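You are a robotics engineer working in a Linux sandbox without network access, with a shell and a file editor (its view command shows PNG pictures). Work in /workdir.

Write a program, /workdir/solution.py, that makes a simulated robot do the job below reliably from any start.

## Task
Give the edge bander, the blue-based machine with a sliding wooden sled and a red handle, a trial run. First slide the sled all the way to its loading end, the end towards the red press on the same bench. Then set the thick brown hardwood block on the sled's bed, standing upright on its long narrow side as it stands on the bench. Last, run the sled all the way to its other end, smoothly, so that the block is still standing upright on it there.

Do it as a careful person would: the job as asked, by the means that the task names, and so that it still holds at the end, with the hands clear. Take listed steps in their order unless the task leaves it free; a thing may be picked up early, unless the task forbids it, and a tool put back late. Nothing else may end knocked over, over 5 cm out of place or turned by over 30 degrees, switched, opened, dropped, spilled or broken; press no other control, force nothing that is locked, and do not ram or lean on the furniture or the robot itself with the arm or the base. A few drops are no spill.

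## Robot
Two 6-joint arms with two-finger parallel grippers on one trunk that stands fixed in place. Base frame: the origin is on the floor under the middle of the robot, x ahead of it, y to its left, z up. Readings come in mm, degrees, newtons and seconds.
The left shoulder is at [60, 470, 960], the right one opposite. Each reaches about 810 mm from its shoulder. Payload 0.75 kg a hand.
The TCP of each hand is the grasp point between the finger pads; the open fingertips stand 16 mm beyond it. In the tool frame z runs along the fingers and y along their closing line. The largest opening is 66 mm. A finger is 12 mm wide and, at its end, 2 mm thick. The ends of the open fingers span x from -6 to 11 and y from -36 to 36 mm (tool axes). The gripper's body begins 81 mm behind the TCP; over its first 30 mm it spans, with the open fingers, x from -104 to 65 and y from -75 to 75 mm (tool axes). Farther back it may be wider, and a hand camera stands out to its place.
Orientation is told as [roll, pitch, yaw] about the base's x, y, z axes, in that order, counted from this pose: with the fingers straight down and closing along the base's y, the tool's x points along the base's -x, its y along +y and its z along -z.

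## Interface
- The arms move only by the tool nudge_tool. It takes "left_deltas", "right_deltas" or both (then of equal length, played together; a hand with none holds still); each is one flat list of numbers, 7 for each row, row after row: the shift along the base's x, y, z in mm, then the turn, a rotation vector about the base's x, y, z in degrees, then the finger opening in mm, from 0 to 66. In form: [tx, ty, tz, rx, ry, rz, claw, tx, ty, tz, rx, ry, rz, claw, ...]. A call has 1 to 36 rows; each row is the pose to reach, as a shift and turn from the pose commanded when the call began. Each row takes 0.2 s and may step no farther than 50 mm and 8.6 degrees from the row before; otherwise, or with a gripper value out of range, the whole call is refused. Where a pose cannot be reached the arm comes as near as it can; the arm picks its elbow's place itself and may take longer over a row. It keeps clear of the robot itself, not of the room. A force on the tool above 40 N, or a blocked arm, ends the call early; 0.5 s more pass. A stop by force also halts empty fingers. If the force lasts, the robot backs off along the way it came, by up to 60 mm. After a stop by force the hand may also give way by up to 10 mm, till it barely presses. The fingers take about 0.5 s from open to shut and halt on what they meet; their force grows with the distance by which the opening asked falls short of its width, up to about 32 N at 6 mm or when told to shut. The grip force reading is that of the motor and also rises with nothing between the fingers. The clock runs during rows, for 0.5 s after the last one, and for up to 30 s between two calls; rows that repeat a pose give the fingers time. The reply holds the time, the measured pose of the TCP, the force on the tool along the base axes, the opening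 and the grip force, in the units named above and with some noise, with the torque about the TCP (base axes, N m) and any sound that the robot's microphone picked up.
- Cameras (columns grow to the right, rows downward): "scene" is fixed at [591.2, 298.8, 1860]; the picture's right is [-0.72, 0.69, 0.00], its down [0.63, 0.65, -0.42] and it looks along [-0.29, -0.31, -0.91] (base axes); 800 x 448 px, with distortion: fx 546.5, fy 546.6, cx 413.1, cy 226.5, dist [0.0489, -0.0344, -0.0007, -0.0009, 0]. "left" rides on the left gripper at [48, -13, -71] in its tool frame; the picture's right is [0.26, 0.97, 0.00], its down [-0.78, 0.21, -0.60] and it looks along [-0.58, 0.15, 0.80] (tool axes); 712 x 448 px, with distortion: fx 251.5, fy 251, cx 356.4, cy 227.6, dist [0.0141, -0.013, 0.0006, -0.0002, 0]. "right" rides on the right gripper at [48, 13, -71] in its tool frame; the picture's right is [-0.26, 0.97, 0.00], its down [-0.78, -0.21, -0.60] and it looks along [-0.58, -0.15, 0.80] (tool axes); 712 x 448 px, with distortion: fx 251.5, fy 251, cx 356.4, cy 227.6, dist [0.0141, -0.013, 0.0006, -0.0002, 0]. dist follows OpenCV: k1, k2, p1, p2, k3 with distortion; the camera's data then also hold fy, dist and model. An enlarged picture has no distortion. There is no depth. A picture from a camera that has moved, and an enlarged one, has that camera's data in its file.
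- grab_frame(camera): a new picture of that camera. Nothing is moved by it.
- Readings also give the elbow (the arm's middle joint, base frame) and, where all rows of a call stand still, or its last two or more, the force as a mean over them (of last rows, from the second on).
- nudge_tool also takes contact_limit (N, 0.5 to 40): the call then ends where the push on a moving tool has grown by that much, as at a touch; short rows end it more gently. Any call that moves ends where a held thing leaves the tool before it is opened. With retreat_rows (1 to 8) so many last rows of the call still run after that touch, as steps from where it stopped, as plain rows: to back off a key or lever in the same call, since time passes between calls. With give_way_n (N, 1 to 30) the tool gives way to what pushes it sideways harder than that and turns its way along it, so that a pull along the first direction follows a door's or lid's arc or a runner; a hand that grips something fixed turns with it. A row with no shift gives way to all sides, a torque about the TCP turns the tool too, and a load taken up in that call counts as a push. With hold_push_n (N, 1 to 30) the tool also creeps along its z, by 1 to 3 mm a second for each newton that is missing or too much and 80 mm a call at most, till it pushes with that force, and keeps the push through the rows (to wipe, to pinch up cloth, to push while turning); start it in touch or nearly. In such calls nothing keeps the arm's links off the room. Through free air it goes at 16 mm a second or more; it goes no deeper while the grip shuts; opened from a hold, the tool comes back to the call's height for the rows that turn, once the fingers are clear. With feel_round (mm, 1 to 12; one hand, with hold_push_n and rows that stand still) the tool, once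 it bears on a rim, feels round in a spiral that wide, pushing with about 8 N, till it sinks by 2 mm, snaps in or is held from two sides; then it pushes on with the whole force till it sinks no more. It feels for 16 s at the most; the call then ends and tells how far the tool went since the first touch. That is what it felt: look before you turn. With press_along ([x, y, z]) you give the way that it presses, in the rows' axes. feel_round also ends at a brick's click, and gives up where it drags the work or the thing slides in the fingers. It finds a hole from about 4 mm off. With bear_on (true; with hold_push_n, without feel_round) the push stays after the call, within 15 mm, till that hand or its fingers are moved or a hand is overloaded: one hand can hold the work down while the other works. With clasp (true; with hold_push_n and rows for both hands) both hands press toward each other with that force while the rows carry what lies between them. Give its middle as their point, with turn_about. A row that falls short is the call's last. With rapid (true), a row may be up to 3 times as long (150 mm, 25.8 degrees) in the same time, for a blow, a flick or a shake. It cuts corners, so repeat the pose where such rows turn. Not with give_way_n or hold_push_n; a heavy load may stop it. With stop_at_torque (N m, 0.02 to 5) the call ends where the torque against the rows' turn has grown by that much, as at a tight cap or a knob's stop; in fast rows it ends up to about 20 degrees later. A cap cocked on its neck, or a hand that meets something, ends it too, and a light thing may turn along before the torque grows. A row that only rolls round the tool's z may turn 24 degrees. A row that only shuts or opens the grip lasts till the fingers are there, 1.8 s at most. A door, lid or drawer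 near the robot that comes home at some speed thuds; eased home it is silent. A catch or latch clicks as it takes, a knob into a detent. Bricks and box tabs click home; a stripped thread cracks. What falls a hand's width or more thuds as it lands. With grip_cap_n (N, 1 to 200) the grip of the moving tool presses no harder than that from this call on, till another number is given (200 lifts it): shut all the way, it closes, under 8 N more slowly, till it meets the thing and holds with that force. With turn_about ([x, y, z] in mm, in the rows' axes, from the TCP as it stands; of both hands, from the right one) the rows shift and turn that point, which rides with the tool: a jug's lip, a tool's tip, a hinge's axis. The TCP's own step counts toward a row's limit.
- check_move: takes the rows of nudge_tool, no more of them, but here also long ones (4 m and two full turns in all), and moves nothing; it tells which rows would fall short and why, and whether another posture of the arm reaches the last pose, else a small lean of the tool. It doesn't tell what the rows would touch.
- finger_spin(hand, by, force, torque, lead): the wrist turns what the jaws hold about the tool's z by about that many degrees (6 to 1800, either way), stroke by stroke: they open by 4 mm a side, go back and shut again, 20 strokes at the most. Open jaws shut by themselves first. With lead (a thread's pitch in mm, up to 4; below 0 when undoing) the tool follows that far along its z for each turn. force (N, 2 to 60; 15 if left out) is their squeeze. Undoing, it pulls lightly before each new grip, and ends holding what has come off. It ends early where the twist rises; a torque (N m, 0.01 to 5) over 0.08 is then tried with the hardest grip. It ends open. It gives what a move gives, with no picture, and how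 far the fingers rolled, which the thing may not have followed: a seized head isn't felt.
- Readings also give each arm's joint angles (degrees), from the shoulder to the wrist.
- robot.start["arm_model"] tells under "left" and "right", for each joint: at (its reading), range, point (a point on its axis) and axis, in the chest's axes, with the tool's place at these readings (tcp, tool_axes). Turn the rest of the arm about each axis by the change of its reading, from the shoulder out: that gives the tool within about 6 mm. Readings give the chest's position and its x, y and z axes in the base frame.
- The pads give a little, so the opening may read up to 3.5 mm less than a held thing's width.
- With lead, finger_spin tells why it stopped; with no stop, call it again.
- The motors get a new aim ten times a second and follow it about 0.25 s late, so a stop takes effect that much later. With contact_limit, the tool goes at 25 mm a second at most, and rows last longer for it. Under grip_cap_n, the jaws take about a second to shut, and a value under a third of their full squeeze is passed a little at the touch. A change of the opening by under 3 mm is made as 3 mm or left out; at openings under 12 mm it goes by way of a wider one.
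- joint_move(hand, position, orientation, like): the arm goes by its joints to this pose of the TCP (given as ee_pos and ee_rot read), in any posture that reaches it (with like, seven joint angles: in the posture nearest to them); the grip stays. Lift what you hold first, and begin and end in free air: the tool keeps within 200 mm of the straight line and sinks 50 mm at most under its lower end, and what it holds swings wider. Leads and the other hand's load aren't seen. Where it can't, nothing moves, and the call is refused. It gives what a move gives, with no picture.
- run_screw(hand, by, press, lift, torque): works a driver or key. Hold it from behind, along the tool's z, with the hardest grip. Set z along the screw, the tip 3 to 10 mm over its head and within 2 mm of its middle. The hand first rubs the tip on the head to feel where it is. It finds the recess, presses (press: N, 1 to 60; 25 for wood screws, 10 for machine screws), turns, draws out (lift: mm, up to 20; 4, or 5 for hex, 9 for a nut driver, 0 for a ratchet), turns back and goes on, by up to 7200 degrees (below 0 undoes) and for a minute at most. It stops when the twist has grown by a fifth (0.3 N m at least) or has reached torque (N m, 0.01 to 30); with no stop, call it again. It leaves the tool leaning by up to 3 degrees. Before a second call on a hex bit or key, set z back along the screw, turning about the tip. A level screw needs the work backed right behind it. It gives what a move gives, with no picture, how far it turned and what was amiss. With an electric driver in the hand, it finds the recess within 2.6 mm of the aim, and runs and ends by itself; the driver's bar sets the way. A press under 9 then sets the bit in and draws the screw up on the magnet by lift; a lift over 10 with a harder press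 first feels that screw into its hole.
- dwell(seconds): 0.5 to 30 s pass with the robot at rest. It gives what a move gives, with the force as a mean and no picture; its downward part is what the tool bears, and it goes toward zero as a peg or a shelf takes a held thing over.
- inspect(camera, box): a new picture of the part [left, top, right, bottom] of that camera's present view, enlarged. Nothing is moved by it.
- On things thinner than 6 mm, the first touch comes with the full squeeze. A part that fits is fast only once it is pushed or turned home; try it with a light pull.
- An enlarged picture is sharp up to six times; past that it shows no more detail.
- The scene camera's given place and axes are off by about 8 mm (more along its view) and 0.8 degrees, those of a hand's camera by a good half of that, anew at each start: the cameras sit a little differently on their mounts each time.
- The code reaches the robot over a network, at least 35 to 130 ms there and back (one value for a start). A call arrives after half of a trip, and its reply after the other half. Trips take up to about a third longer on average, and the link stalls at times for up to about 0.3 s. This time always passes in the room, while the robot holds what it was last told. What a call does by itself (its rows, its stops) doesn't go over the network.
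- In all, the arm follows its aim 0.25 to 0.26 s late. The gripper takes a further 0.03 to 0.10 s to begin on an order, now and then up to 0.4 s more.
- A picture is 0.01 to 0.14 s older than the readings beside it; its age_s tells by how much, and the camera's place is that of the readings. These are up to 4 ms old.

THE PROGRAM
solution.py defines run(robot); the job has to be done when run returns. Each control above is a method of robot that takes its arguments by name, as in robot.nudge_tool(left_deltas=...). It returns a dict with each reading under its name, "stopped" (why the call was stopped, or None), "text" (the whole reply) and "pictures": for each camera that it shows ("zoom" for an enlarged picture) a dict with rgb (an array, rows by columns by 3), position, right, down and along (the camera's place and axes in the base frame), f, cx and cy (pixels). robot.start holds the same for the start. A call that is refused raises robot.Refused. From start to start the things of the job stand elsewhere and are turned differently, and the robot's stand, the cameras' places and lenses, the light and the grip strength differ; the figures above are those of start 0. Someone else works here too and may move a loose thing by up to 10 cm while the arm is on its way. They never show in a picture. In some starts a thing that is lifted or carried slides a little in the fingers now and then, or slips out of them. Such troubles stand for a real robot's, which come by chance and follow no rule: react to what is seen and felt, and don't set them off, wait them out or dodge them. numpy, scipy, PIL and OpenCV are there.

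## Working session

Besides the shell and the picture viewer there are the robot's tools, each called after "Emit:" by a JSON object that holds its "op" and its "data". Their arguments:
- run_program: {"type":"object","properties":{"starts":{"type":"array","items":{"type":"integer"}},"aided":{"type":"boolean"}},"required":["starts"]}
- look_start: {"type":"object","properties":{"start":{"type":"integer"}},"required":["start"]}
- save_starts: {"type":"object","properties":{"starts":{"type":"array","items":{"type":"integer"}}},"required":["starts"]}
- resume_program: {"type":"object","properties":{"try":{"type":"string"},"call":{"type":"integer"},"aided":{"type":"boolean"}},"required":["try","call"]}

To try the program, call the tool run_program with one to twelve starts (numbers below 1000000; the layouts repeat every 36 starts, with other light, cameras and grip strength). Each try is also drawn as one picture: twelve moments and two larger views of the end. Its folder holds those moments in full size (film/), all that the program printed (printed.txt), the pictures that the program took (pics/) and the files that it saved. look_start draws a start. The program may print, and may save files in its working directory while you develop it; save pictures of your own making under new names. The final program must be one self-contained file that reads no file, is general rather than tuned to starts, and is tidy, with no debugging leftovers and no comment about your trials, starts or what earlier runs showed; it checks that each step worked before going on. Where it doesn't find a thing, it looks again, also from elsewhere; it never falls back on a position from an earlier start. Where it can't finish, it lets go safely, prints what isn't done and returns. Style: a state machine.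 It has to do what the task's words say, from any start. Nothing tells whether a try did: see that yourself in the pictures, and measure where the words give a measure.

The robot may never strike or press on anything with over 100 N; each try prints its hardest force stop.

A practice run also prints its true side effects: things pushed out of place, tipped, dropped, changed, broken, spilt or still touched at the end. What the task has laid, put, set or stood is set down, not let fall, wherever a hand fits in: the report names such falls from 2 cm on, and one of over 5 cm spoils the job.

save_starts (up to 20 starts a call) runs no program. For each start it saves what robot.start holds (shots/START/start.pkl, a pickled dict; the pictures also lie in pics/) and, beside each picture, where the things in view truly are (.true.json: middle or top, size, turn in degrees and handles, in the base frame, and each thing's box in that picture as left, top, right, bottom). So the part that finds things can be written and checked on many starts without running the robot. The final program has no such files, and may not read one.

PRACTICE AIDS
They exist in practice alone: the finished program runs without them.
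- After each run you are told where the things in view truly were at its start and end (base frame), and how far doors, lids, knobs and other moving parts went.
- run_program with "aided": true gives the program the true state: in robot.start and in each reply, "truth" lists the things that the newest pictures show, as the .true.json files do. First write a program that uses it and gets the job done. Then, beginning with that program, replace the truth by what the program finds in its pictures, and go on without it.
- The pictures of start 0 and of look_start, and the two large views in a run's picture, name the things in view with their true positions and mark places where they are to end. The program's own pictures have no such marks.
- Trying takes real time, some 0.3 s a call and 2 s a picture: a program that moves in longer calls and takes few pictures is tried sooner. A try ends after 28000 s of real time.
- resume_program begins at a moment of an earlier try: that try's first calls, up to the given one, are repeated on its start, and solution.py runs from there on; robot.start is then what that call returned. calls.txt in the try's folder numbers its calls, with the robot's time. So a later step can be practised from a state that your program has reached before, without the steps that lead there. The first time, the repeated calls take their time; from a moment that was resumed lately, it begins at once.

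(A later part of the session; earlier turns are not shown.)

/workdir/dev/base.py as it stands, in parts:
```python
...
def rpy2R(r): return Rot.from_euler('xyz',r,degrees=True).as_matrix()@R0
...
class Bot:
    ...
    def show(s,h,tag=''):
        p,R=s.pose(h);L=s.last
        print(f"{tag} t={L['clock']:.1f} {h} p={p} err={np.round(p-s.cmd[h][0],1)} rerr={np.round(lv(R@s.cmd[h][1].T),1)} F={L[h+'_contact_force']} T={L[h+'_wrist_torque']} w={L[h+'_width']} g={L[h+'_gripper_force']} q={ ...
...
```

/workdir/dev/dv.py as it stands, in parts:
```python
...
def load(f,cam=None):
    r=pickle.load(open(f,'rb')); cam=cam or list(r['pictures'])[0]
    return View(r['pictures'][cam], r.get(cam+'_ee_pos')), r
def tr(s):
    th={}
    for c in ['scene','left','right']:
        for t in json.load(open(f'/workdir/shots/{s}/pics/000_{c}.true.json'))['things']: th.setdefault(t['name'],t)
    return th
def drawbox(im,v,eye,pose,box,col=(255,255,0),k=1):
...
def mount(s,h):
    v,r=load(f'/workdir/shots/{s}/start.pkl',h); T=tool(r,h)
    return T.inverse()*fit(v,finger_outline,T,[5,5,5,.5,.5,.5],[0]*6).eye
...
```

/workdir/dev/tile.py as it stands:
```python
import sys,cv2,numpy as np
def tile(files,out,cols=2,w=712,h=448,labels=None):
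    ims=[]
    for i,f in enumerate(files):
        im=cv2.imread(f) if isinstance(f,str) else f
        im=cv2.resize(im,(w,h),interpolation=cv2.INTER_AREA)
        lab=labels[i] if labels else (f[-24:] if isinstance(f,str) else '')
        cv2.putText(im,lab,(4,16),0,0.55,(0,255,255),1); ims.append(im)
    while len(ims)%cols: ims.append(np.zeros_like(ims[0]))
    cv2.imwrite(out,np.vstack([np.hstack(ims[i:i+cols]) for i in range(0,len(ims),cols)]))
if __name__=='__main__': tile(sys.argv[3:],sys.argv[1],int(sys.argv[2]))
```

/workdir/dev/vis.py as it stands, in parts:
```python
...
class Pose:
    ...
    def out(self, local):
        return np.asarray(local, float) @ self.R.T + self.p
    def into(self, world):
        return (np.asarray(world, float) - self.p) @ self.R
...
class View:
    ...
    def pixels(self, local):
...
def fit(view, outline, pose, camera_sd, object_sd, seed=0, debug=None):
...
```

View /workdir/dev/t.png

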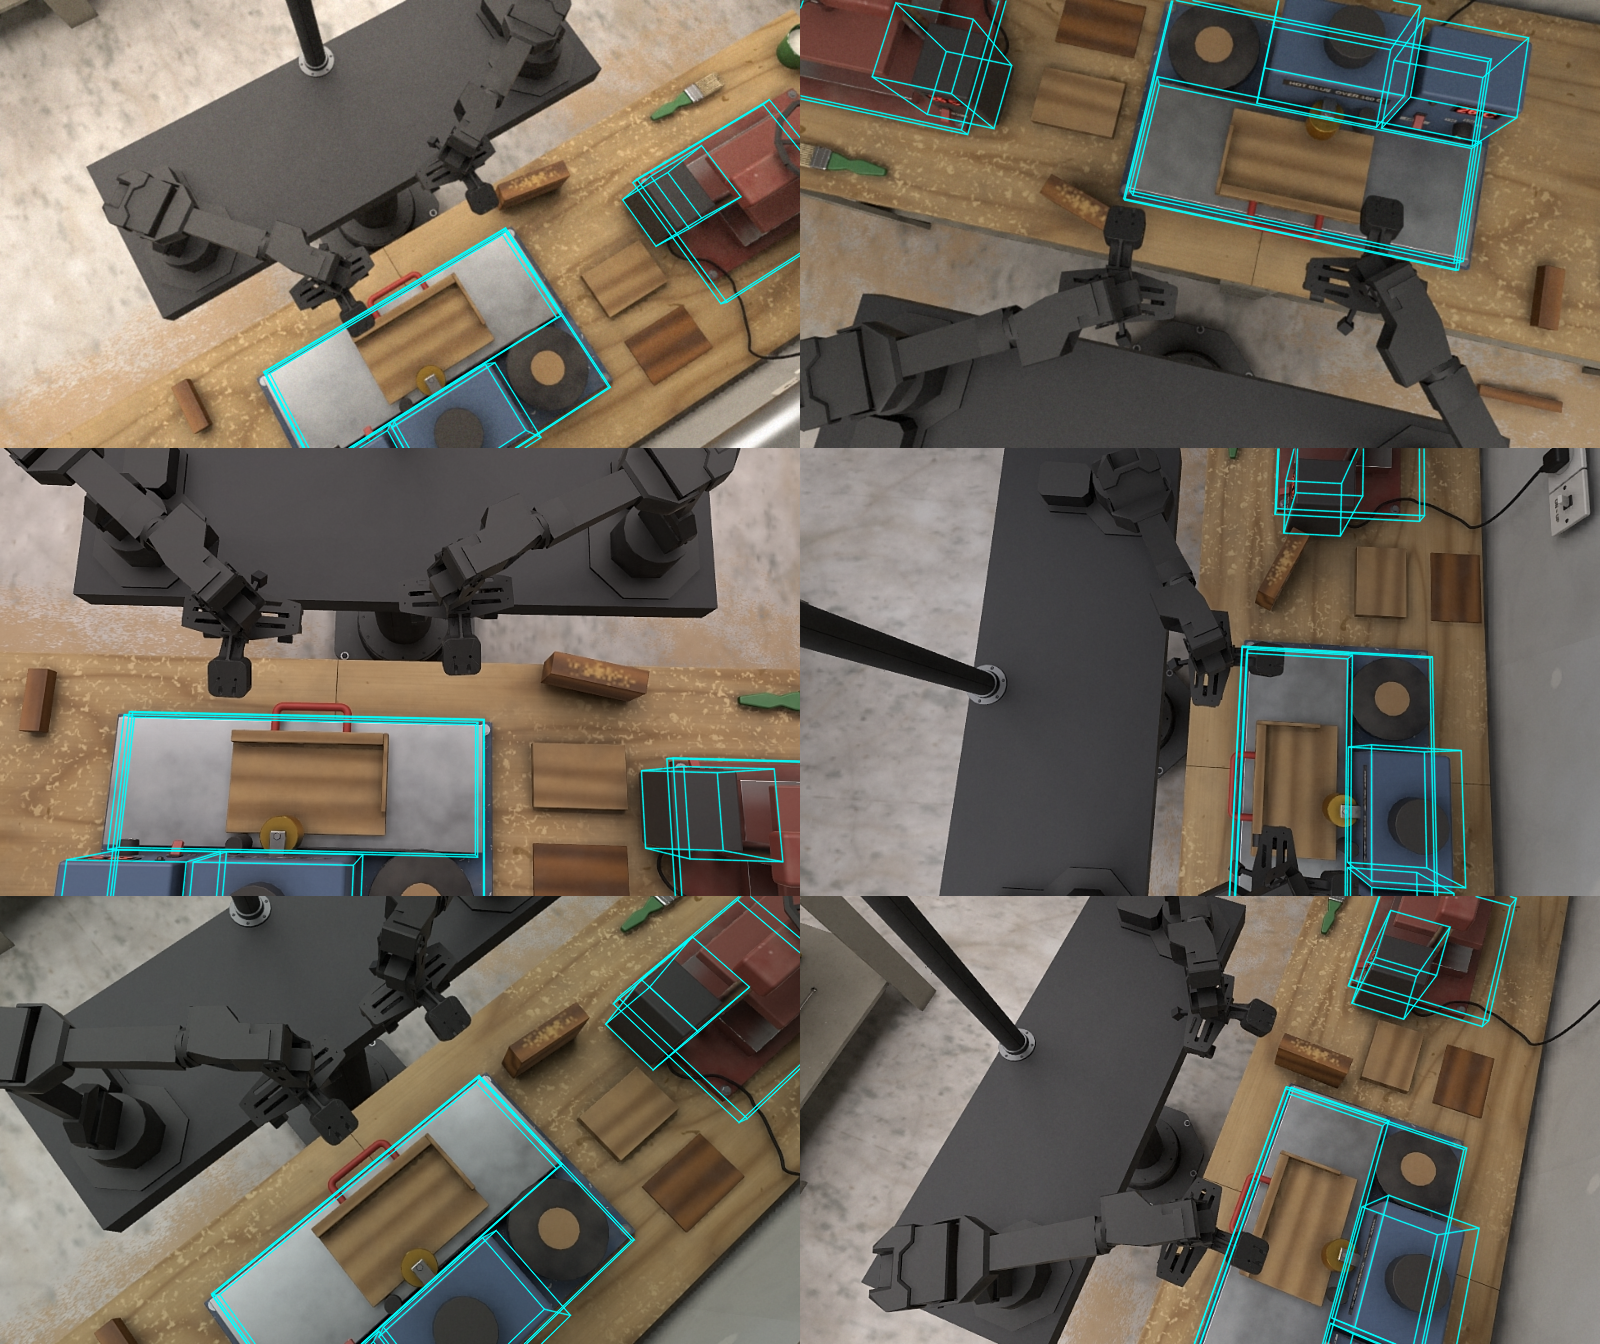

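```bash
cd /workdir/dev; cat > cal4.py <<'E'
from dv import *
M=dict(box=[[92,570,-66],[212,660,104]],press=[[68,615,-66],[400,1060,-46]],platen=[[125,690,-46],[345,990,90]])
ims=[]
for s in (5,9,18,25,27,19):
    v,r=load(f'/workdir/shots/{s}/start.pkl','scene'); P=Pose(tr(s)['bander sled']['handles'][0]); b=tr(s)['hardwood block']
    F=fit(v,sled_outline,P,[8,8,8,.8,.8,.8],[0]*6); k=2; im=cv2.resize(v.rgb[:,:,::-1],None,fx=k,fy=k,interpolation=cv2.INTER_CUBIC)
    for n,bx in M.items(): drawbox(im,v,F.eye,P,bx,k=k)
    u=v.pixels(F.eye.into(P.out([170,680,20])))*k; x0=int(np.clip(u[0]-220,0,1600-440)); y0=int(np.clip(u[1]-200,0,896-400))
    ims.append(im[y0:y0+400,x0:x0+440])
tile(ims,'t.png',3,440,400)
E
python3 cal4.py
```

```text
(no output)
```

View /workdir/dev/t.png

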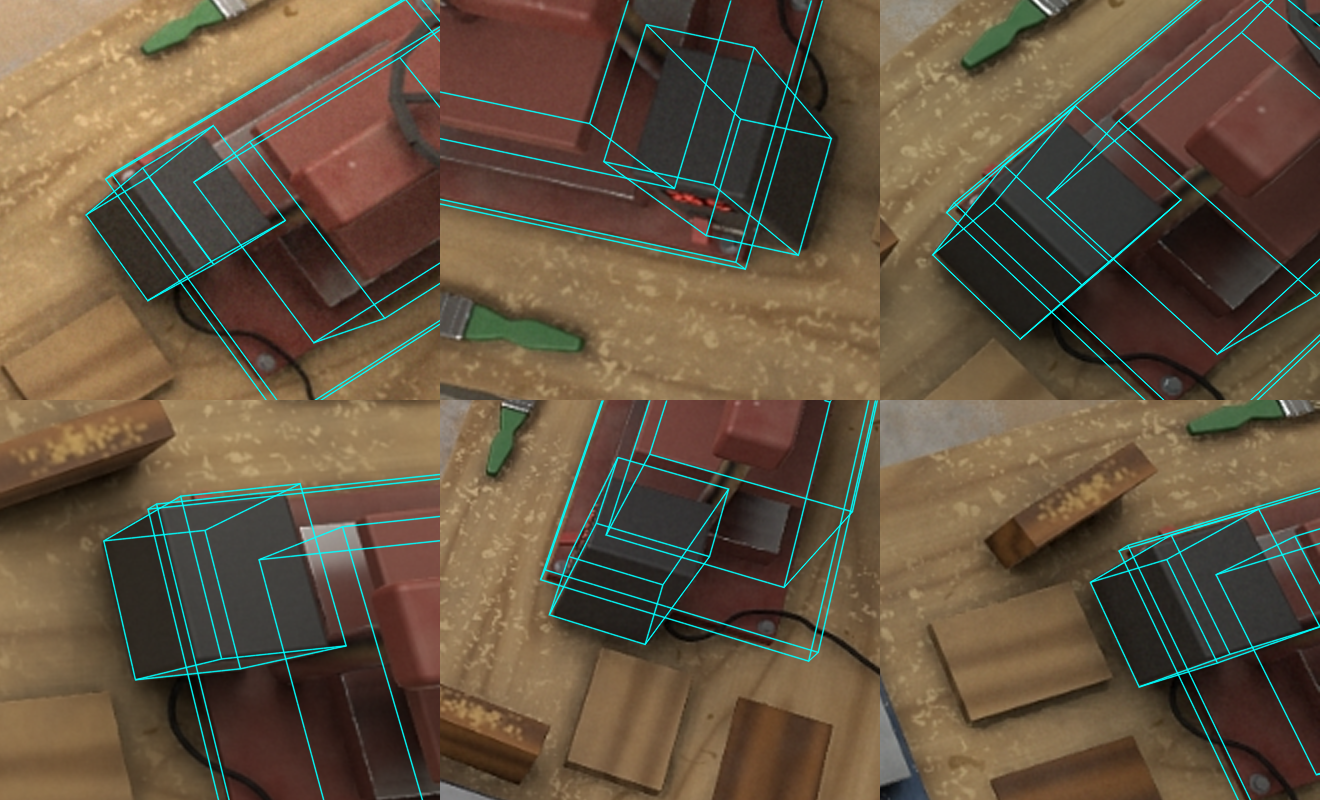

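```bash
mkdir -p /workdir/src; cd /workdir/src; cat > p1_head.py <<'E'
"""Trial run of the edge bander: sled to the loading end, block onto its bed, sled to the far end.

The right hand works the sled and watches the loading; the left hand carries the block.
Things are located by fitting their outlines to the pictures. Units: mm, degrees, newtons.
"""
from collections import Counter, namedtuple

import cv2
import numpy as np
from scipy.spatial.transform import Rotation

ACROSS, ALONG, UP = np.eye(3)

# The sled's frame: origin in the middle of the handle's bar, x into the machine, y towards the
# sled's end stop, z up. The machine's frame is that of the sled at its loading end.
# Boxes are given by their lowest and highest corners.
TRAVEL = 280.0
BED_Z, BENCH_Z = -6.0, -66.0
HANDLE_RADIUS, HANDLE_LEG, HANDLE_BEND = 6.8, 60.0, 13.0
SLED_BOXES = np.array([[[43, -129.5, -14], [208, 129.5, BED_Z]],
                       [[43, -129.5, BED_Z], [61, 121.5, 12]],
                       [[43, 121.5, BED_Z], [168, 129.5, 8]]])
HANDLE_BOX = np.array([[-7, -67, -7], [43, 67, 7]])
FOOT_BOXES = np.array([[[8, -465, BENCH_Z], [410, 175, -54]],
                       [[18, -440, -54], [238, 160, -16]]])
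TOWER_BOXES = np.array([[[225, -450, BENCH_Z], [400, -25, 130]],
                        [[176, -250, BED_Z], [240, -120, 62]],
                        [[222, -40, BENCH_Z], [420, 160, 25]]])
FREE_BED = np.array([[61, -129.5], [176, 121.5]])

# The press's frame: origin on the bench, at the near corner of its dark control box.
PRESS_CONTROL = np.array([[0, 0, 0], [120, 85, 150]])
PRESS_FOOT = np.array([[-20, 48, 0], [260, 500, 20]])
PRESS_BOXES = np.array([PRESS_CONTROL, PRESS_FOOT, [[-16, 45, 40], [0, 85, 90]],
                        [[15, 120, 0], [225, 460, 165]], [[60, 100, 0], [180, 500, 340]]])

BLOCK = np.array([160.0, 40.0, 85.0])
BLOCK_BOX = np.array([-BLOCK / 2, BLOCK / 2])
BLOCK_CORNERS = np.array([[x, y, z] for x in (-1, 1) for y in (-1, 1) for z in (-1, 1)]) * BLOCK / 2

OPEN = 66.0
FINGER_EDGE = np.array([[17.2, 50.9, -23.6], [9.5, 33.0, 16.0], [-0.8, 33.0, 16.0], [-14.8, 36.7, -23.5]])


# ---------------------------------------------------------------- geometry

def unit(vector):
    vector = np.asarray(vector, float)
    return vector / np.maximum(np.linalg.norm(vector, axis=-1, keepdims=True), 1e-9)


def turn(vector):
    return Rotation.from_rotvec(vector, degrees=True).as_matrix()


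def turn_vector(matrix):
    return Rotation.from_matrix(matrix).as_rotvec(degrees=True)


def azimuth(vector):
    return np.degrees(np.arctan2(vector[1], vector[0]))


def heading(degrees):
    return turn(UP * degrees)[:, 0]


class Pose:
    """A place p and axes R (as columns)."""

    def __init__(self, p, R=None):
        self.p = np.array(p, float)
        self.R = np.eye(3) if R is None else np.array(R, float)

    def __mul__(self, other):
        return Pose(self.out(other.p), self.R @ other.R)

    def out(self, local):
        return np.asarray(local, float) @ self.R.T + self.p

    def into(self, world):
        return (np.asarray(world, float) - self.p) @ self.R

    def inverse(self):
        return Pose(-self.p @ self.R, self.R.T)

    def shifted(self, by):
        return Pose(self.p + by, self.R)

    def toward(self, other, part):
        return Pose(self.p + part * (other.p - self.p), turn(part * turn_vector(other.R @ self.R.T)) @ self.R)

    def apart(self, other):
        """Distance and angle to another pose."""
        return np.linalg.norm(other.p - self.p), np.linalg.norm(turn_vector(other.R @ self.R.T))


def standing(point, yaw):
    return Pose(point, turn(UP * yaw))


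def tilt_of(pose):
    return np.degrees(np.arccos(np.clip(pose.R[2, 2], -1, 1)))


def ray_entry(eye, points, box):
    """Where the rays from the eye through the points enter the box: 1 is at the point, inf a miss."""
    direction = points - eye
    direction[np.abs(direction) < 1e-9] = 1e-9
    t = (np.asarray(box, float)[:, None] - eye) / direction
    near, far = t.min(0).max(1), t.max(0).min(1)
    return np.where((near < far) & (far > 0), near, np.inf)


def box_distance(points, box):
    """Signed distance of points from a box."""
    beyond = np.maximum(box[0] - points, points - box[1])
    return np.linalg.norm(np.maximum(beyond, 0), axis=-1) + np.minimum(beyond.max(-1), 0)


def grid(*axes):
    return np.stack(np.meshgrid(*axes, indexing="ij"), -1).reshape(-1, len(axes)).astype(float)


E
cat > p2_vision.py <<'E'
# ---------------------------------------------------------------- pictures

# Tints are made of log colour ratios, which shadows and exposure leave alone. Each is high on
# the thing that it is named after, and scaled so that its step at an outline is about 1.
RED, WOOD, BROWN, COLD, DARK = range(5)


class View:
    """A picture and its camera. A hand's camera has its place from the tool and the mount."""

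    def __init__(self, picture):
        axes = np.array([picture["right"], picture["down"], picture["along"]], float).T
        self.eye = Pose(picture["position"], Rotation.from_matrix(axes).as_matrix())
        self.tool = None
        self.focal = np.array([picture["f"], picture.get("fy") or picture["f"]], float)
        self.centre = np.array([picture["cx"], picture["cy"]], float)
        self.dist = np.zeros(5) if picture.get("dist") is None else np.array(picture["dist"], float)
        self.rgb = np.asarray(picture["rgb"])[..., :3]
        self.size = np.array(self.rgb.shape[1::-1])
        self.hidden = np.zeros(self.rgb.shape[:2], np.uint8)
        log = np.log(cv2.GaussianBlur(self.rgb.astype(np.float32), (0, 0), 0.7) + 6)
        over_green, over_blue = log[..., 0] - log[..., 1], log[..., 0] - log[..., 2]
        self.redness = cv2.GaussianBlur(over_green - 0.5 * over_blue, (0, 0), 1.0)
        brown = (over_green + 0.6 * over_blue) / 0.28 - 16 * np.clip(self.redness - 0.18, 0, 0.3)
        self.tints = np.stack([over_green / 0.45, over_blue / 0.35, brown, -over_blue / 0.35, -log[..., 1] / 0.8])
        self.blurred = {}

    def ride(self, tool, mount, opening):
        """Place the camera on the tool and mask out the fingers."""
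        self.tool, self.eye = tool, tool * mount
        for side in (1, -1):
            edge = (FINGER_EDGE - ALONG * (OPEN - opening) / 2) * [1, side, 1]
            a, b, c, d = self.pixels(mount.into(edge))
            wedge = [b + 900 * unit(a - b), b, c, c + 900 * unit(d - c)]
            cv2.fillPoly(self.hidden, [np.int32(wedge)], 1)
        self.hidden = cv2.dilate(self.hidden, np.ones((9, 9), np.uint8))

    def pixels(self, local):
        """Pixels of points in the camera's axes."""
        depth = np.maximum(local[..., 2], 1e-3)
        x, y = np.clip(local[..., 0] / depth, -1.9, 1.9), np.clip(local[..., 1] / depth, -1.9, 1.9)
        k1, k2, p1, p2, k3 = self.dist
        r2 = np.minimum(x * x + y * y, 2.8)
        gain = 1 + r2 * (k1 + r2 * (k2 + r2 * k3))
        u = x * gain + 2 * p1 * x * y + p2 * (r2 + 2 * x * x)
        v = y * gain + p1 * (r2 + 2 * y * y) + 2 * p2 * x * y
        return np.stack([u, v], -1) * self.focal + self.centre

    def project(self, world):
        return self.pixels(self.eye.into(world))

    def on_plane(self, pixels, height):
        """The points at this height that the pixels show."""
        flat = (pixels - self.centre) / self.focal
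        for _ in range(5):
            flat = flat + (pixels - self.pixels(np.c_[flat, np.ones(len(flat))])) / self.focal
        rays = np.c_[flat, np.ones(len(flat))] @ self.eye.R.T
        return self.eye.p + rays * ((height - self.eye.p[2]) / np.minimum(rays[:, 2], -1e-3))[:, None]

    def nearest(self, image, pixels):
        at = np.clip(np.rint(pixels).astype(int), 0, self.size - 1)
        return image[..., at[..., 1], at[..., 0]]

    def shows(self, pixels):
        inside = np.all((pixels >= 2) & (pixels < self.size - 3), axis=-1)
        return inside & (self.nearest(self.hidden, pixels) == 0)

    def tint(self, blur, kinds, pixels):
        if blur not in self.blurred:
            self.blurred[blur] = np.stack([cv2.GaussianBlur(tint, (0, 0), blur) for tint in self.tints])
        at = np.clip(np.rint(pixels).astype(int), 0, self.size - 1)
        return self.blurred[blur][kinds, at[..., 1], at[..., 0]]

    def contrast(self, blur, kinds, pixels, normals):
        """How well outlines at these pixels (last axis but one) part a tint from its surroundings."""
        reach = normals * blur * 1.2
        step = self.tint(blur, kinds, pixels - reach) - self.tint(blur, kinds, pixels + reach)
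        return (np.clip(step, -0.3, 0.8) * self.shows(pixels)).mean(-1)

    def edges_near(self, kinds, pixels, normals, reach):
        """Offset along each normal, and strength, of the sharpest fall of the tint."""
        steps = np.arange(-reach - 2, reach + 2.01, 0.5)
        beside = normals[:, ::-1] * [1, -1]
        spots = (pixels[:, None, None] + normals[:, None, None] * steps[:, None, None]
                 + beside[:, None, None] * np.arange(-2.0, 3.0)[:, None]).astype(np.float32)
        profile = np.zeros(spots.shape[:2])
        for kind in np.unique(kinds):
            some = spots[kinds == kind]
            values = cv2.remap(self.tints[kind], some.reshape(len(some), -1, 2), None, cv2.INTER_LINEAR,
                               borderMode=cv2.BORDER_REPLICATE)
            profile[kinds == kind] = values.reshape(some.shape[:-1]).mean(-1)
        fall, slope = profile[:, :-8] - profile[:, 8:], profile[:, 2:-6] - profile[:, 6:-2]
        rows, peak = np.arange(len(pixels)), np.argmax(slope, 1)
        k = np.clip(peak, 1, slope.shape[1] - 2)
        before, top, after = slope[rows, k - 1], slope[rows, k], slope[rows, k + 1]
        fine = np.clip(0.5 * (before - after) / np.minimum(before - 2 * top + after, -1e-6), -1, 1)
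        return steps[k + 4] + 0.5 * fine, np.where(k == peak, fall[rows, k], 0)


# ---------------------------------------------------------------- outlines
# An outline, for an eye in the thing's frame, is rows of (point, direction, outward) and their tints.

def boxes_rim(eye, boxes, spacing):
    rows = []
    for box in np.asarray(boxes, float):
        for k, i, j in ((0, 1, 2), (1, 2, 0), (2, 0, 1)):
            count = max(2, int((box[1, k] - box[0, k]) / spacing))
            for si, sj in ((0, 0), (0, 1), (1, 0), (1, 1)):
                if ((eye[i] - box[si, i]) * (si - 0.5) > 0) != ((eye[j] - box[sj, j]) * (sj - 0.5) > 0):
                    edge = np.zeros((count, 3, 3))
                    edge[:, 0, k] = box[0, k] + (np.arange(count) + 0.5) / count * (box[1, k] - box[0, k])
                    edge[:, 0, i], edge[:, 0, j], edge[:, 1, k] = box[si, i], box[sj, j], 1
                    side = unit(np.cross(edge[:, 1], edge[:, 0] - eye))
                    edge[:, 2] = side * np.sign((side * (edge[:, 0] - box.mean(0))).sum(1))[:, None]
                    rows.append(edge)
    rows = np.concatenate(rows) if rows else np.zeros((0, 3, 3))
    return rows[np.all([np.isinf(ray_entry(eye, rows[:, 0] + rows[:, 2], box)) for box in boxes], 0)]


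def sled_outline(eye):
    bend, angles = HANDLE_BEND, np.radians([22, 45, 68])
    half = np.vstack([np.c_[np.zeros(8), np.linspace(3, HANDLE_LEG - bend, 8)],
                      np.c_[bend - bend * np.cos(angles), HANDLE_LEG - bend + bend * np.sin(angles)],
                      np.c_[np.linspace(bend, 34, 6), np.full(6, HANDLE_LEG)]])
    line = np.c_[np.vstack([half[::-1] * [1, -1], half]), np.zeros(2 * len(half))]
    direction = unit(np.gradient(line, axis=0))
    side = unit(np.cross(direction, line - eye))
    tube = np.concatenate([np.stack([line + s * HANDLE_RADIUS * side, direction, s * side], 1) for s in (1, -1)])
    tube = tube[np.all([ray_entry(eye, tube[:, 0], box) > 1 for box in SLED_BOXES], 0)]
    wood = boxes_rim(eye, SLED_BOXES, 7)
    return np.concatenate([tube, wood]), np.r_[np.full(len(tube), RED), np.full(len(wood), WOOD)]


def foot_outline(eye):
    """The two ends of the machine's foot, against the bench."""
    rows = boxes_rim(eye, FOOT_BOXES, 6)
    rows = rows[(rows[:, 1, 0] == 1) & (rows[:, 0, 0] < FOOT_BOXES[1, 1, 0])]
    return rows, np.full(len(rows), COLD)


def block_outline(eye):
    rows = boxes_rim(eye, [BLOCK_BOX], 4)
    return rows, np.full(len(rows), BROWN)


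def finger_outline(_eye):
    rows = []
    for corners in (FINGER_EDGE, FINGER_EDGE * [1, -1, 1]):
        for a, b, count in zip(corners, corners[1:], (12, 4, 12)):
            points = a + ((np.arange(count) + 0.5) / count)[:, None] * (b - a)
            rows.append(np.stack([points, np.tile(unit(b - a), (count, 1)), unit(points - corners.mean(0))], 1))
    rows = np.concatenate(rows)
    return rows, np.full(len(rows), DARK)


def outward(at, ahead, beside):
    """Picture normals of an outline, from the pixels of its points, directions and outward steps."""
    normals = unit(ahead - at)[:, ::-1] * [1, -1]
    return normals * np.sign(((beside - at) * normals).sum(1))[:, None]


# ---------------------------------------------------------------- fitting

# quality: the part of the visible outline that lies on an edge; share: the part that is visible.
Fit = namedtuple("Fit", "pose eye quality share")
NO_FIT = Fit(None, None, 0.0, 0.0)
SEARCH_ROUNDS = ((6, 3000, 60), (6, 1200, 40), (4, 1000, 40), (4, 600, 30), (2, 600, 30), (2, 400, 20))


class OutlineFit:
    """Shifts and turns a thing, and the camera, within their doubts till the outline meets the picture.

    A doubt is one number or three (base axes; the thing's shift is along its own axes).
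    A hand's camera turns about the TCP, as the hand's own error does.
    """

    def __init__(self, view, outline, pose, eye_shift=0, eye_turn=0, shift=0, spin=0):
        self.view, self.outline, self.pose = view, outline, pose
        self.doubt = np.concatenate([np.broadcast_to(d, 3) for d in (eye_shift, eye_turn, shift, spin)]).astype(float)
        self.free = np.flatnonzero(self.doubt)

    def frames(self, states):
        full = np.zeros((len(states), 12))
        full[:, self.free] = states * self.doubt[self.free]
        eye, swing = self.view.eye, turn(full[:, 3:6])
        pivot = (self.view.tool or eye).p
        return (pivot + full[:, :3] + swing @ (eye.p - pivot), swing @ eye.R,
                self.pose.out(full[:, 6:9]), turn(full[:, 9:]) @ self.pose.R)

    def project(self, states, points):
        eye_p, eye_R, p, R = self.frames(states)
        return self.view.pixels(points @ (R.transpose(0, 2, 1) @ eye_R) + (p - eye_p)[:, None] @ eye_R)

    def trace(self, state):
        """The visible outline at this state, and how its pixels move along their normals with the state."""
        eye_p, _, p, R = (part[0] for part in self.frames(state[None]))
        rows, kinds = self.outline((eye_p - p) @ R)
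        at, ahead, beside = (self.project(state[None], rows[:, 0] + step)[0] for step in (0, rows[:, 1], rows[:, 2]))
        seen = self.view.shows(at)
        points, normals = rows[seen, 0], outward(at, ahead, beside)[seen]
        moved = self.project(state + 0.01 * np.eye(len(state)), points)
        slopes = ((moved - at[seen]) * normals).sum(-1).T / 0.01
        return points, kinds[seen], at[seen], normals, slopes, seen.sum() / max(len(seen), 1)

    def solve(self, seed):
        random = np.random.default_rng(seed)
        one = np.eye(len(self.free))
        state, spread = np.zeros(len(one)), one
        for blur, count, keep in SEARCH_ROUNDS:
            points, kinds, _, normals, slopes, _ = self.trace(state)
            if len(points) < 12:
                return NO_FIT
            least = np.linalg.inv(one + slopes.T @ slopes / (len(points) * (0.3 * blur) ** 2))
            tries = random.multivariate_normal(state, spread + 0.5 * least, count, check_valid="ignore")
            tries[0] = state
            score = self.view.contrast(blur, kinds, self.project(tries, points), normals) - 0.002 * (tries ** 2).sum(1)
            best = tries[np.argsort(-score)[:keep]]
            state = best[:keep // 4].mean(0)
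            spread = (best - state).T @ (best - state) / keep
        for reach in (7, 5, 4, 3, 3):
            points, kinds, at, normals, slopes, share = self.trace(state)
            if len(points) < 12:
                return NO_FIT
            offsets, strength = self.view.edges_near(kinds, at, normals, reach)
            change = np.zeros(len(state))
            for _ in range(6):
                weight = np.clip(strength - 0.2, 0, 0.6) / (1 + ((offsets - slopes @ change) / (0.3 * reach)) ** 2) ** 2
                change = np.linalg.solve(slopes.T @ (slopes * weight[:, None]) + one, slopes.T @ (weight * offsets) - state)
            state = state + change
        on_edge = (strength > 0.3) & (np.abs(offsets - slopes @ change) < 1.5)
        eye_p, eye_R, p, R = (part[0] for part in self.frames(state[None]))
        return Fit(Pose(p, R), Pose(eye_p, eye_R), on_edge.mean(), share)


def merit(found):
    return found.quality * min(1.0, found.share / 0.6)


def fit(view, outline, pose, **doubts):
    problem, best = OutlineFit(view, outline, pose, **doubts), NO_FIT
    for seed in range(3):
        best = max(best, problem.solve(seed), key=merit)
        if merit(best) > 0.75:
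            break
    return best


def sweep(view, outline, pose, shifts, blur=3):
    """The best of many shifted copies of a pose, by a quick look: (contrast, pose)."""
    rows, kinds = outline(pose.into(view.eye.p))
    if not len(rows):
        return 0.0, pose
    normals = outward(*(view.project(pose.out(rows[:, 0] + step)) for step in (0, rows[:, 1], rows[:, 2])))
    score = view.contrast(blur, kinds, view.project(pose.out(rows[:, 0]) + shifts[:, None]), normals)
    return score.max(), pose.shifted(shifts[np.argmax(score)])


# ---------------------------------------------------------------- finding things

def find_sled(view, heights):
    """Tries each red patch that has the handle's length at one of the heights."""
    count, labels, stats, _ = cv2.connectedComponentsWithStats(np.uint8((view.redness > 0.3) & (view.hidden == 0)))
    guesses = []
    for label in range(1, count):
        if stats[label, cv2.CC_STAT_AREA] < 60:
            continue
        pixels = np.argwhere(labels == label)[:, ::-1].astype(float)
        for height in heights:
            points = view.on_plane(pixels[::1 + len(pixels) // 400], height)
            middle, sides, angle = cv2.minAreaRect(np.float32(points[:, :2]))
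            if not (60 < max(sides) < 165 and 8 < min(sides) < 75):
                continue
            for yaw in angle + 90 * (sides[0] > sides[1]) + np.array([0, 180]):
                pose = standing(np.r_[middle, height] - 18 * heading(yaw), yaw)
                shifts = grid(np.arange(-18, 19, 3), np.arange(-40, 41, 4), [0]) @ pose.R.T
                guesses.append(sweep(view, sled_outline, pose, shifts))
    guesses.sort(key=lambda guess: -guess[0])
    fits = [fit(view, sled_outline, pose, eye_turn=3.5 if view.tool else 0, shift=(8, 8, 15), spin=(0, 0, 3))
            for _, pose in guesses[:2]]
    return max(fits, key=merit, default=NO_FIT)


def find_machine(view, sled):
    """The sled's pose at its loading end, from the ends of the machine's foot."""
    shifts = np.arange(-20, TRAVEL + 21, 2)[:, None] * sled.R[:, 1]
    guess = sled.shifted(sled.R[:, 1] * TRAVEL / 2)
    for _ in range(2):
        guess = sweep(view, foot_outline, guess, shifts + sled.p - guess.p)[1]
    return fit(view, foot_outline, guess, shift=(0, 3, 0))


def red_on_bench(view, machine, side):
    """The 10 mm cells beyond one end of the machine (side 1: the end stop's) that look red."""
    end = FOOT_BOXES[0, (side + 1) // 2, 1]
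    cells = machine.out(grid(np.arange(-100, 400, 10), end + side * np.arange(60, 900, 10), [BENCH_Z + 20]))
    pixels = view.project(cells)
    return cells[view.shows(pixels) & (view.nearest(view.redness, pixels) > 0.2)]


def find_block(view, machine, near=None):
    """The standing block on the bench: anywhere round the machine, or within 150 mm of a point."""
    height, cell = machine.p[2] + BENCH_Z + BLOCK[2] / 2, 6
    across, along = np.arange(-200, 480, cell), np.arange(-800, 900, cell)
    local = grid(across, along, [height - machine.p[2]])
    cells = machine.out(local)
    pixels = view.project(cells)
    usable = view.shows(pixels) & (box_distance(local[:, :2], FOOT_BOXES[0, :, :2]) > 0)
    if near is not None:
        usable &= np.linalg.norm((cells - near)[:, :2], axis=1) < 150
    brown = np.where(view.shows(pixels), view.tint(2, BROWN, pixels), 0).reshape(len(across), -1)
    level = np.where(usable, cv2.GaussianBlur(np.float32(brown), (0, 0), 2).ravel(), -np.inf)
    shifts, guesses = grid(np.arange(-66, 67, 6), np.arange(-66, 67, 6), [0]), []
    for _ in range(7):
        if np.isinf(level.max()):
            break
        seed = cells[np.argmax(level)]
        level[np.linalg.norm(cells - seed, axis=1) < 75] = -np.inf
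        guesses.append(max((sweep(view, block_outline, standing(seed, yaw), shifts, 4 if view.tool else 2)
                            for yaw in range(0, 180, 9)), key=lambda guess: guess[0]))
    guesses.sort(key=lambda guess: -guess[0])
    fits = [fit(view, block_outline, pose, eye_turn=(3, 3, 0) if view.tool else 0, shift=(10, 10, 4), spin=(0, 0, 5))
            for _, pose in guesses[:3]]
    return max(fits, key=merit, default=NO_FIT)


def find_press(view, machine, near):
    """Slides a pattern of the press (grey box, red foot, bench round them) over the bench: (score, pose)."""
    pose = Pose(np.r_[near[:2], machine.p[2] + BENCH_Z], machine.R)
    score = 0.0
    for reach, step in ((240, 12), (36, 4)):
        eye = pose.into(view.eye.p)
        rim = boxes_rim(eye, [PRESS_CONTROL], 10)
        grey = np.vstack([rim[:, 0] - 7 * rim[:, 2], grid([30, 60, 90], [20, 60], [40, 110])])
        red = np.vstack([grid([-12, 0], np.arange(130, 330, 25), [20]), grid(np.arange(140, 250, 25), [60, 80], [20])])
        bench = np.vstack([grid(np.arange(-10, 131, 14), [-10, -25], [0]), grid([-10, -25], [0, 15, 30], [0]),
                           grid([-32, -48], np.arange(50, 330, 25), [0])])
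        red, bench = (part[ray_entry(eye, part, PRESS_CONTROL) > 1] for part in (red, bench))
        shifts = grid(np.arange(-reach, reach + 1, step), np.arange(-reach, reach + 1, step), [0])
        is_red = view.redness > 0.17
        is_wood = (view.tints[WOOD] > 0.95) & ~is_red
        is_grey = ~is_wood & ~is_red & (view.tints[DARK] > -np.log(110) / 0.8)
        votes = []
        for points, matches in ((grey, is_grey), (red, is_red), (bench, is_wood)):
            pixels = view.project(pose.out(points) + shifts[:, None])
            votes.append((view.shows(pixels) * (2.0 * view.nearest(matches, pixels) - 1)).sum(1) / max(len(points), 1))
        total = 0.4 * votes[0] + 0.2 * votes[1] + 0.4 * votes[2]
        score, pose = total.max(), pose.shifted(shifts[total >= total.max() - 0.01].mean(0))
    return score, pose


E
cd ../dev; cat > dv2.py <<'E'
import sys,pickle,json,time,glob,os
sys.path.insert(0,'/workdir/dev')
exec(''.join(open(f).read() for f in sorted(glob.glob('/workdir/src/p*.py'))))
from tile import tile
from base import rpy2R
np.set_printoptions(precision=1,suppress=True,linewidth=200)
def tr(s):
    th={}
    for c in ['scene','left','right']:
        for t in json.load(open(f'/workdir/shots/{s}/pics/000_{c}.true.json'))['things']: th.setdefault(t['name'],t)
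    return th
def start(s): return pickle.load(open(f'/workdir/shots/{s}/start.pkl','rb'))
def hand0(r,h):
    v=View(r['pictures'][h]); T=Pose(r[h+'_ee_pos'],rpy2R(r[h+'_ee_rot']))
    m=T.inverse()*fit(v,finger_outline,T,eye_shift=5,eye_turn=.5).eye; v.ride(T,m,66); return v
def drawbox(im,v,eye,pose,box,col=(255,255,0),k=1):
    box=np.array(box,float)
    for ax in range(3):
        i,j=(ax+1)%3,(ax+2)%3
        for si in(0,1):
            for sj in(0,1):
                P=np.zeros((12,3));P[:,ax]=np.linspace(box[0,ax],box[1,ax],12);P[:,i]=box[si,i];P[:,j]=box[sj,j]
                L=eye.into(pose.out(P)); L=L[L[:,2]>10]
                if len(L)>1: cv2.polylines(im,[np.int32((v.pixels(L)*k+(k-1)/2)*16)],False,col,1,cv2.LINE_AA,4)
E
cat > t_scene.py <<'E'
from dv2 import *
for s in map(int,sys.argv[1:]):
    r=start(s); th=tr(s); v=View(r['pictures']['scene']); H=np.array(th['bander sled']['handles'][0]); B=th['hardwood block']
    t=time.time(); f=find_sled(v,np.arange(800,1050,60))
    if f.pose is None: print(s,'no sled'); continue
    m=find_machine(v,f.pose); o=f"{s:2d} sled q{f.quality:.2f} {f.pose.p-H} y{azimuth(f.pose.R[:,0]):.1f} | mach q{m.quality:.2f} sh{m.share:.1f} s={f.pose.into(m.pose.p)[1]:.1f}"
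    M=Pose(H+[0,120,0]); v.eye=fit(v,sled_outline,Pose(H),eye_shift=8,eye_turn=.8).eye
    for n,w in(('S',v),('L',hand0(r,'left'))):
        b=find_block(w,M)
        o+=f" | {n} q{b.quality:.2f} sh{b.share:.1f} d{np.linalg.norm((b.pose.p-B['centre'])[:2]):.0f} a{(azimuth(b.pose.R[:,0])-B['yaw']+90)%180-90:.0f}" if b.pose else ' | none'
        red=red_on_bench(w,M,1); o+=f" red {len(red)}/{len(red_on_bench(w,M,-1))}"
        if n=='S' and len(red)>20:
            sc,p=find_press(w,M,red[np.argmin(M.into(red)[:,:2].sum(1))]); o+=f" P{sc:.2f} {(p.p-H)[:2]-[92,570]}"
    print(o,f'{time.time()-t:.0f}s')
E
export OMP_NUM_THREADS=1; (python3 t_scene.py $(seq 0 17) > o1.txt 2>&1 & python3 t_scene.py $(seq 18 35) > o2.txt 2>&1; wait); cat o1.txt o2.txt
```

```text
 0 sled q0.91 [  5.5  -2.  -18.7] y0.0 | mach q0.44 sh0.9 s=135.5 | S q0.78 sh1.0 d1 a-0 red 0/0 | L q1.00 sh1.0 d8 a0 red 0/0 9s
 1 sled q0.94 [16.1 -8.5  3.1] y0.0 | mach q0.69 sh1.0 s=133.7 | S q0.78 sh1.0 d1 a1 red 11/0 | L q1.00 sh0.7 d6 a-1 red 0/0 8s
 2 sled q0.91 [ 2.2 -8.7 -4. ] y-0.7 | mach q0.51 sh1.0 s=133.9 | S q0.95 sh1.0 d0 a-0 red 0/0 | L q1.00 sh0.5 d18 a2 red 9/0 9s
 3 sled q0.93 [-13.1 -19.5   3.3] y-0.3 | mach q0.55 sh1.0 s=132.7 | S q0.58 sh1.0 d281 a-7 red 0/0 | L q1.00 sh0.9 d7 a1 red 13/0 9s
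 4 sled q0.92 [ -4.    1.1 -10.7] y-0.4 | mach q0.66 sh1.0 s=110.4 | S q0.89 sh1.0 d2 a-0 red 0/0 | L q1.00 sh0.8 d11 a-0 red 3/0 8s
 5 sled q0.16 [16.1 75.5 -1.2] y-34.4 | mach q0.11 sh1.0 s=208.3 | S q0.48 sh1.0 d419 a-80 red 56/0 P0.60 [2. 5.] | L q0.46 sh0.9 d550 a12 red 0/0 11s
 6 sled q0.94 [12.   7.6 14.1] y-0.7 | mach q0.53 sh0.9 s=134.4 | S q0.77 sh1.0 d3 a0 red 0/0 | L q0.38 sh1.0 d277 a2 red 7/0 9s
 7 sled q0.94 [ -5.8  11.3 -11.8] y-0.7 | mach q0.90 sh0.4 s=136.0 | S q0.53 sh1.0 d558 a7 red 0/0 | L q1.00 sh0.8 d2 a0 red 0/0 8s
 8 sled q0.94 [-6.8 -0.6 -9.6] y0.4 | mach q0.50 sh1.0 s=135.8 | S q0.89 sh1.0 d0 a0 red 0/0 | L q0.39 sh1.0 d204 a17 red 13/0 9s
 9 sled q0.94 [-6.4 -2.8  6.5] y0.2 | mach q0.50 sh1.0 s=130.5 | S q0.45 sh0.9 d476 a-72 red 48/0 P0.60 [ 2. -7.] | L q0.43 sh1.0 d286 a15 red 0/0 10s
10 sled q0.88 [12.7 -9.7 -4.7] y0.6 | mach q0.62 sh0.8 s=132.5 | S q0.77 sh1.0 d1 a0 red 28/0 P0.74 [ 0. -5.] | L q1.00 sh0.8 d9 a1 red 158/0 8s
11 sled q0.94 [-13.4  -1.5  -4.8] y-0.1 | mach q0.45 sh0.9 s=134.4 | S q0.90 sh1.0 d1 a-1 red 0/0 | L q0.75 sh1.0 d24 a-1 red 0/0 8s
12 sled q0.94 [-4.   1.3 -3.4] y0.6 | mach q0.50 sh1.0 s=133.9 | S q0.77 sh1.0 d0 a1 red 71/0 P0.75 [ 2. -1.] | L q0.93 sh0.6 d25 a-4 red 7/0 9s
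13 sled q0.91 [-0.6 17.  -8. ] y-0.3 | mach q0.51 sh1.0 s=134.7 | S q0.97 sh1.0 d4 a0 red 0/0 | L q0.43 sh1.0 d226 a17 red 0/0 9s
14 sled q0.94 [-1.  10.6 -3. ] y-0.3 | mach q0.53 sh1.0 s=135.0 | S q0.80 sh1.0 d2 a1 red 0/0 | L q0.98 sh1.0 d5 a1 red 0/0 8s
15 sled q0.90 [ 3.9 -6.6  7.6] y0.6 | mach q1.00 sh0.5 s=132.7 | S q0.85 sh1.0 d1 a-0 red 74/0 P0.63 [4. 3.] | L q0.39 sh1.0 d238 a25 red 6/0 8s
16 sled q0.95 [6.2 7.8 5.2] y-0.0 | mach q0.50 sh1.0 s=119.9 | S q0.99 sh1.0 d3 a-0 red 36/0 P0.29 [  2.7 -41. ] | L q1.00 sh0.5 d9 a-1 red 0/0 7s
17 sled q0.92 [ 6.6  7.9 10.3] y0.1 | mach q0.49 sh1.0 s=134.9 | S q0.73 sh1.0 d1 a0 red 0/0 | L q0.42 sh1.0 d320 a0 red 1/0 9s
18 sled q0.94 [-6.7 -9.4 -5.3] y-0.6 | mach q0.69 sh0.7 s=133.6 | S q0.29 sh1.0 d342 a-71 red 37/0 P0.70 [2. 5.] | L q0.40 sh1.0 d219 a5 red 0/0 10s
19 sled q0.94 [-2.8  9.9  7.5] y-0.2 | mach q0.50 sh1.0 s=116.6 | S q0.81 sh1.0 d2 a0 red 29/0 P0.71 [-2.  5.] | L q0.64 sh1.0 d236 a-16 red 0/0 9s
20 sled q0.93 [ 9.7 -6.1 14.2] y-0.4 | mach q0.42 sh1.0 s=133.0 | S q0.93 sh1.0 d1 a0 red 0/0 | L q1.00 sh0.7 d18 a-1 red 2/0 8s
21 sled q0.94 [-15.  -15.3 -21. ] y-0.2 | mach q0.45 sh0.9 s=112.8 | S q0.99 sh1.0 d2 a-0 red 56/0 P0.78 [-4.  5.] | L q0.42 sh1.0 d456 a-33 red 0/0 8s
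22 sled q0.94 [11.1 10.  -4.3] y0.3 | mach q0.50 sh1.0 s=118.8 | S q0.82 sh1.0 d2 a-1 red 12/0 | L q0.35 sh1.0 d333 a-15 red 0/0 9s
23 sled q0.93 [  8.5  23.2 -11.8] y-0.1 | mach q0.50 sh1.0 s=135.2 | S q1.00 sh1.0 d2 a0 red 0/0 | L q0.43 sh0.8 d89 a19 red 0/0 9s
24 sled q0.94 [ 0.6 -1.9 10.6] y-0.3 | mach q0.50 sh1.0 s=134.8 | S q0.90 sh1.0 d1 a-0 red 0/0 | L q0.93 sh0.7 d22 a3 red 0/0 7s
25 sled q0.94 [  7.2   3.7 -15.7] y-0.6 | mach q0.50 sh1.0 s=135.0 | S q0.59 sh0.7 d307 a79 red 30/0 P0.67 [0. 1.] | L q0.50 sh0.7 d333 a-19 red 0/0 8s
26 sled q0.94 [ -1.8 -11.1  -8.5] y0.1 | mach q0.78 sh0.8 s=131.3 | S q0.98 sh1.0 d1 a-1 red 29/0 P0.61 [4. 1.] | L q0.45 sh0.9 d100 a88 red 0/0 9s
27 sled q0.83 [ 6.5 -0.2 -0.7] y0.2 | mach q1.00 sh0.5 s=129.9 | S q0.99 sh1.0 d2 a0 red 130/0 P0.79 [ 4. -3.] | L q1.00 sh0.9 d11 a-2 red 0/0 8s
28 sled q0.95 [-6.2  1.9 12.3] y0.1 | mach q0.57 sh0.9 s=134.3 | S q0.99 sh1.0 d1 a0 red 8/0 | L q0.34 sh0.8 d139 a1 red 0/0 10s
29 no sled
30 sled q0.92 [ 22.8  10.7 -14.4] y-0.4 | mach q0.32 sh1.0 s=137.2 | S q0.99 sh1.0 d2 a-0 red 0/0 | L q0.98 sh0.6 d22 a6 red 43/0 9s
31 sled q0.95 [-5.2 -5.6 13. ] y0.1 | mach q0.49 sh1.0 s=132.1 | S q1.00 sh1.0 d1 a-0 red 6/0 | L q1.00 sh0.5 d11 a1 red 2/0 9s
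32 sled q0.92 [-3.3  3.1 -7.2] y-0.8 | mach q0.50 sh1.0 s=135.4 | S q0.97 sh0.8 d2 a0 red 0/0 | L q0.96 sh0.7 d20 a4 red 11/0 9s
33 sled q0.94 [ 6.5 -7.3 -0.5] y0.9 | mach q0.50 sh1.0 s=134.2 | S q0.99 sh1.0 d0 a0 red 0/0 | L q1.00 sh0.8 d5 a-2 red 0/0 8s
34 sled q0.93 [ 3.8  2.  -0.8] y0.9 | mach q0.50 sh1.0 s=135.4 | S q0.89 sh1.0 d2 a-0 red 0/0 | L q0.48 sh0.7 d421 a56 red 2/0 8s
35 sled q0.92 [-22.5   2.5 -19.5] y-0.1 | mach q0.34 sh1.0 s=136.5 | S q0.73 sh1.0 d1 a-1 red 0/0 | L q0.95 sh0.7 d14 a1 red 2/0 8s
```

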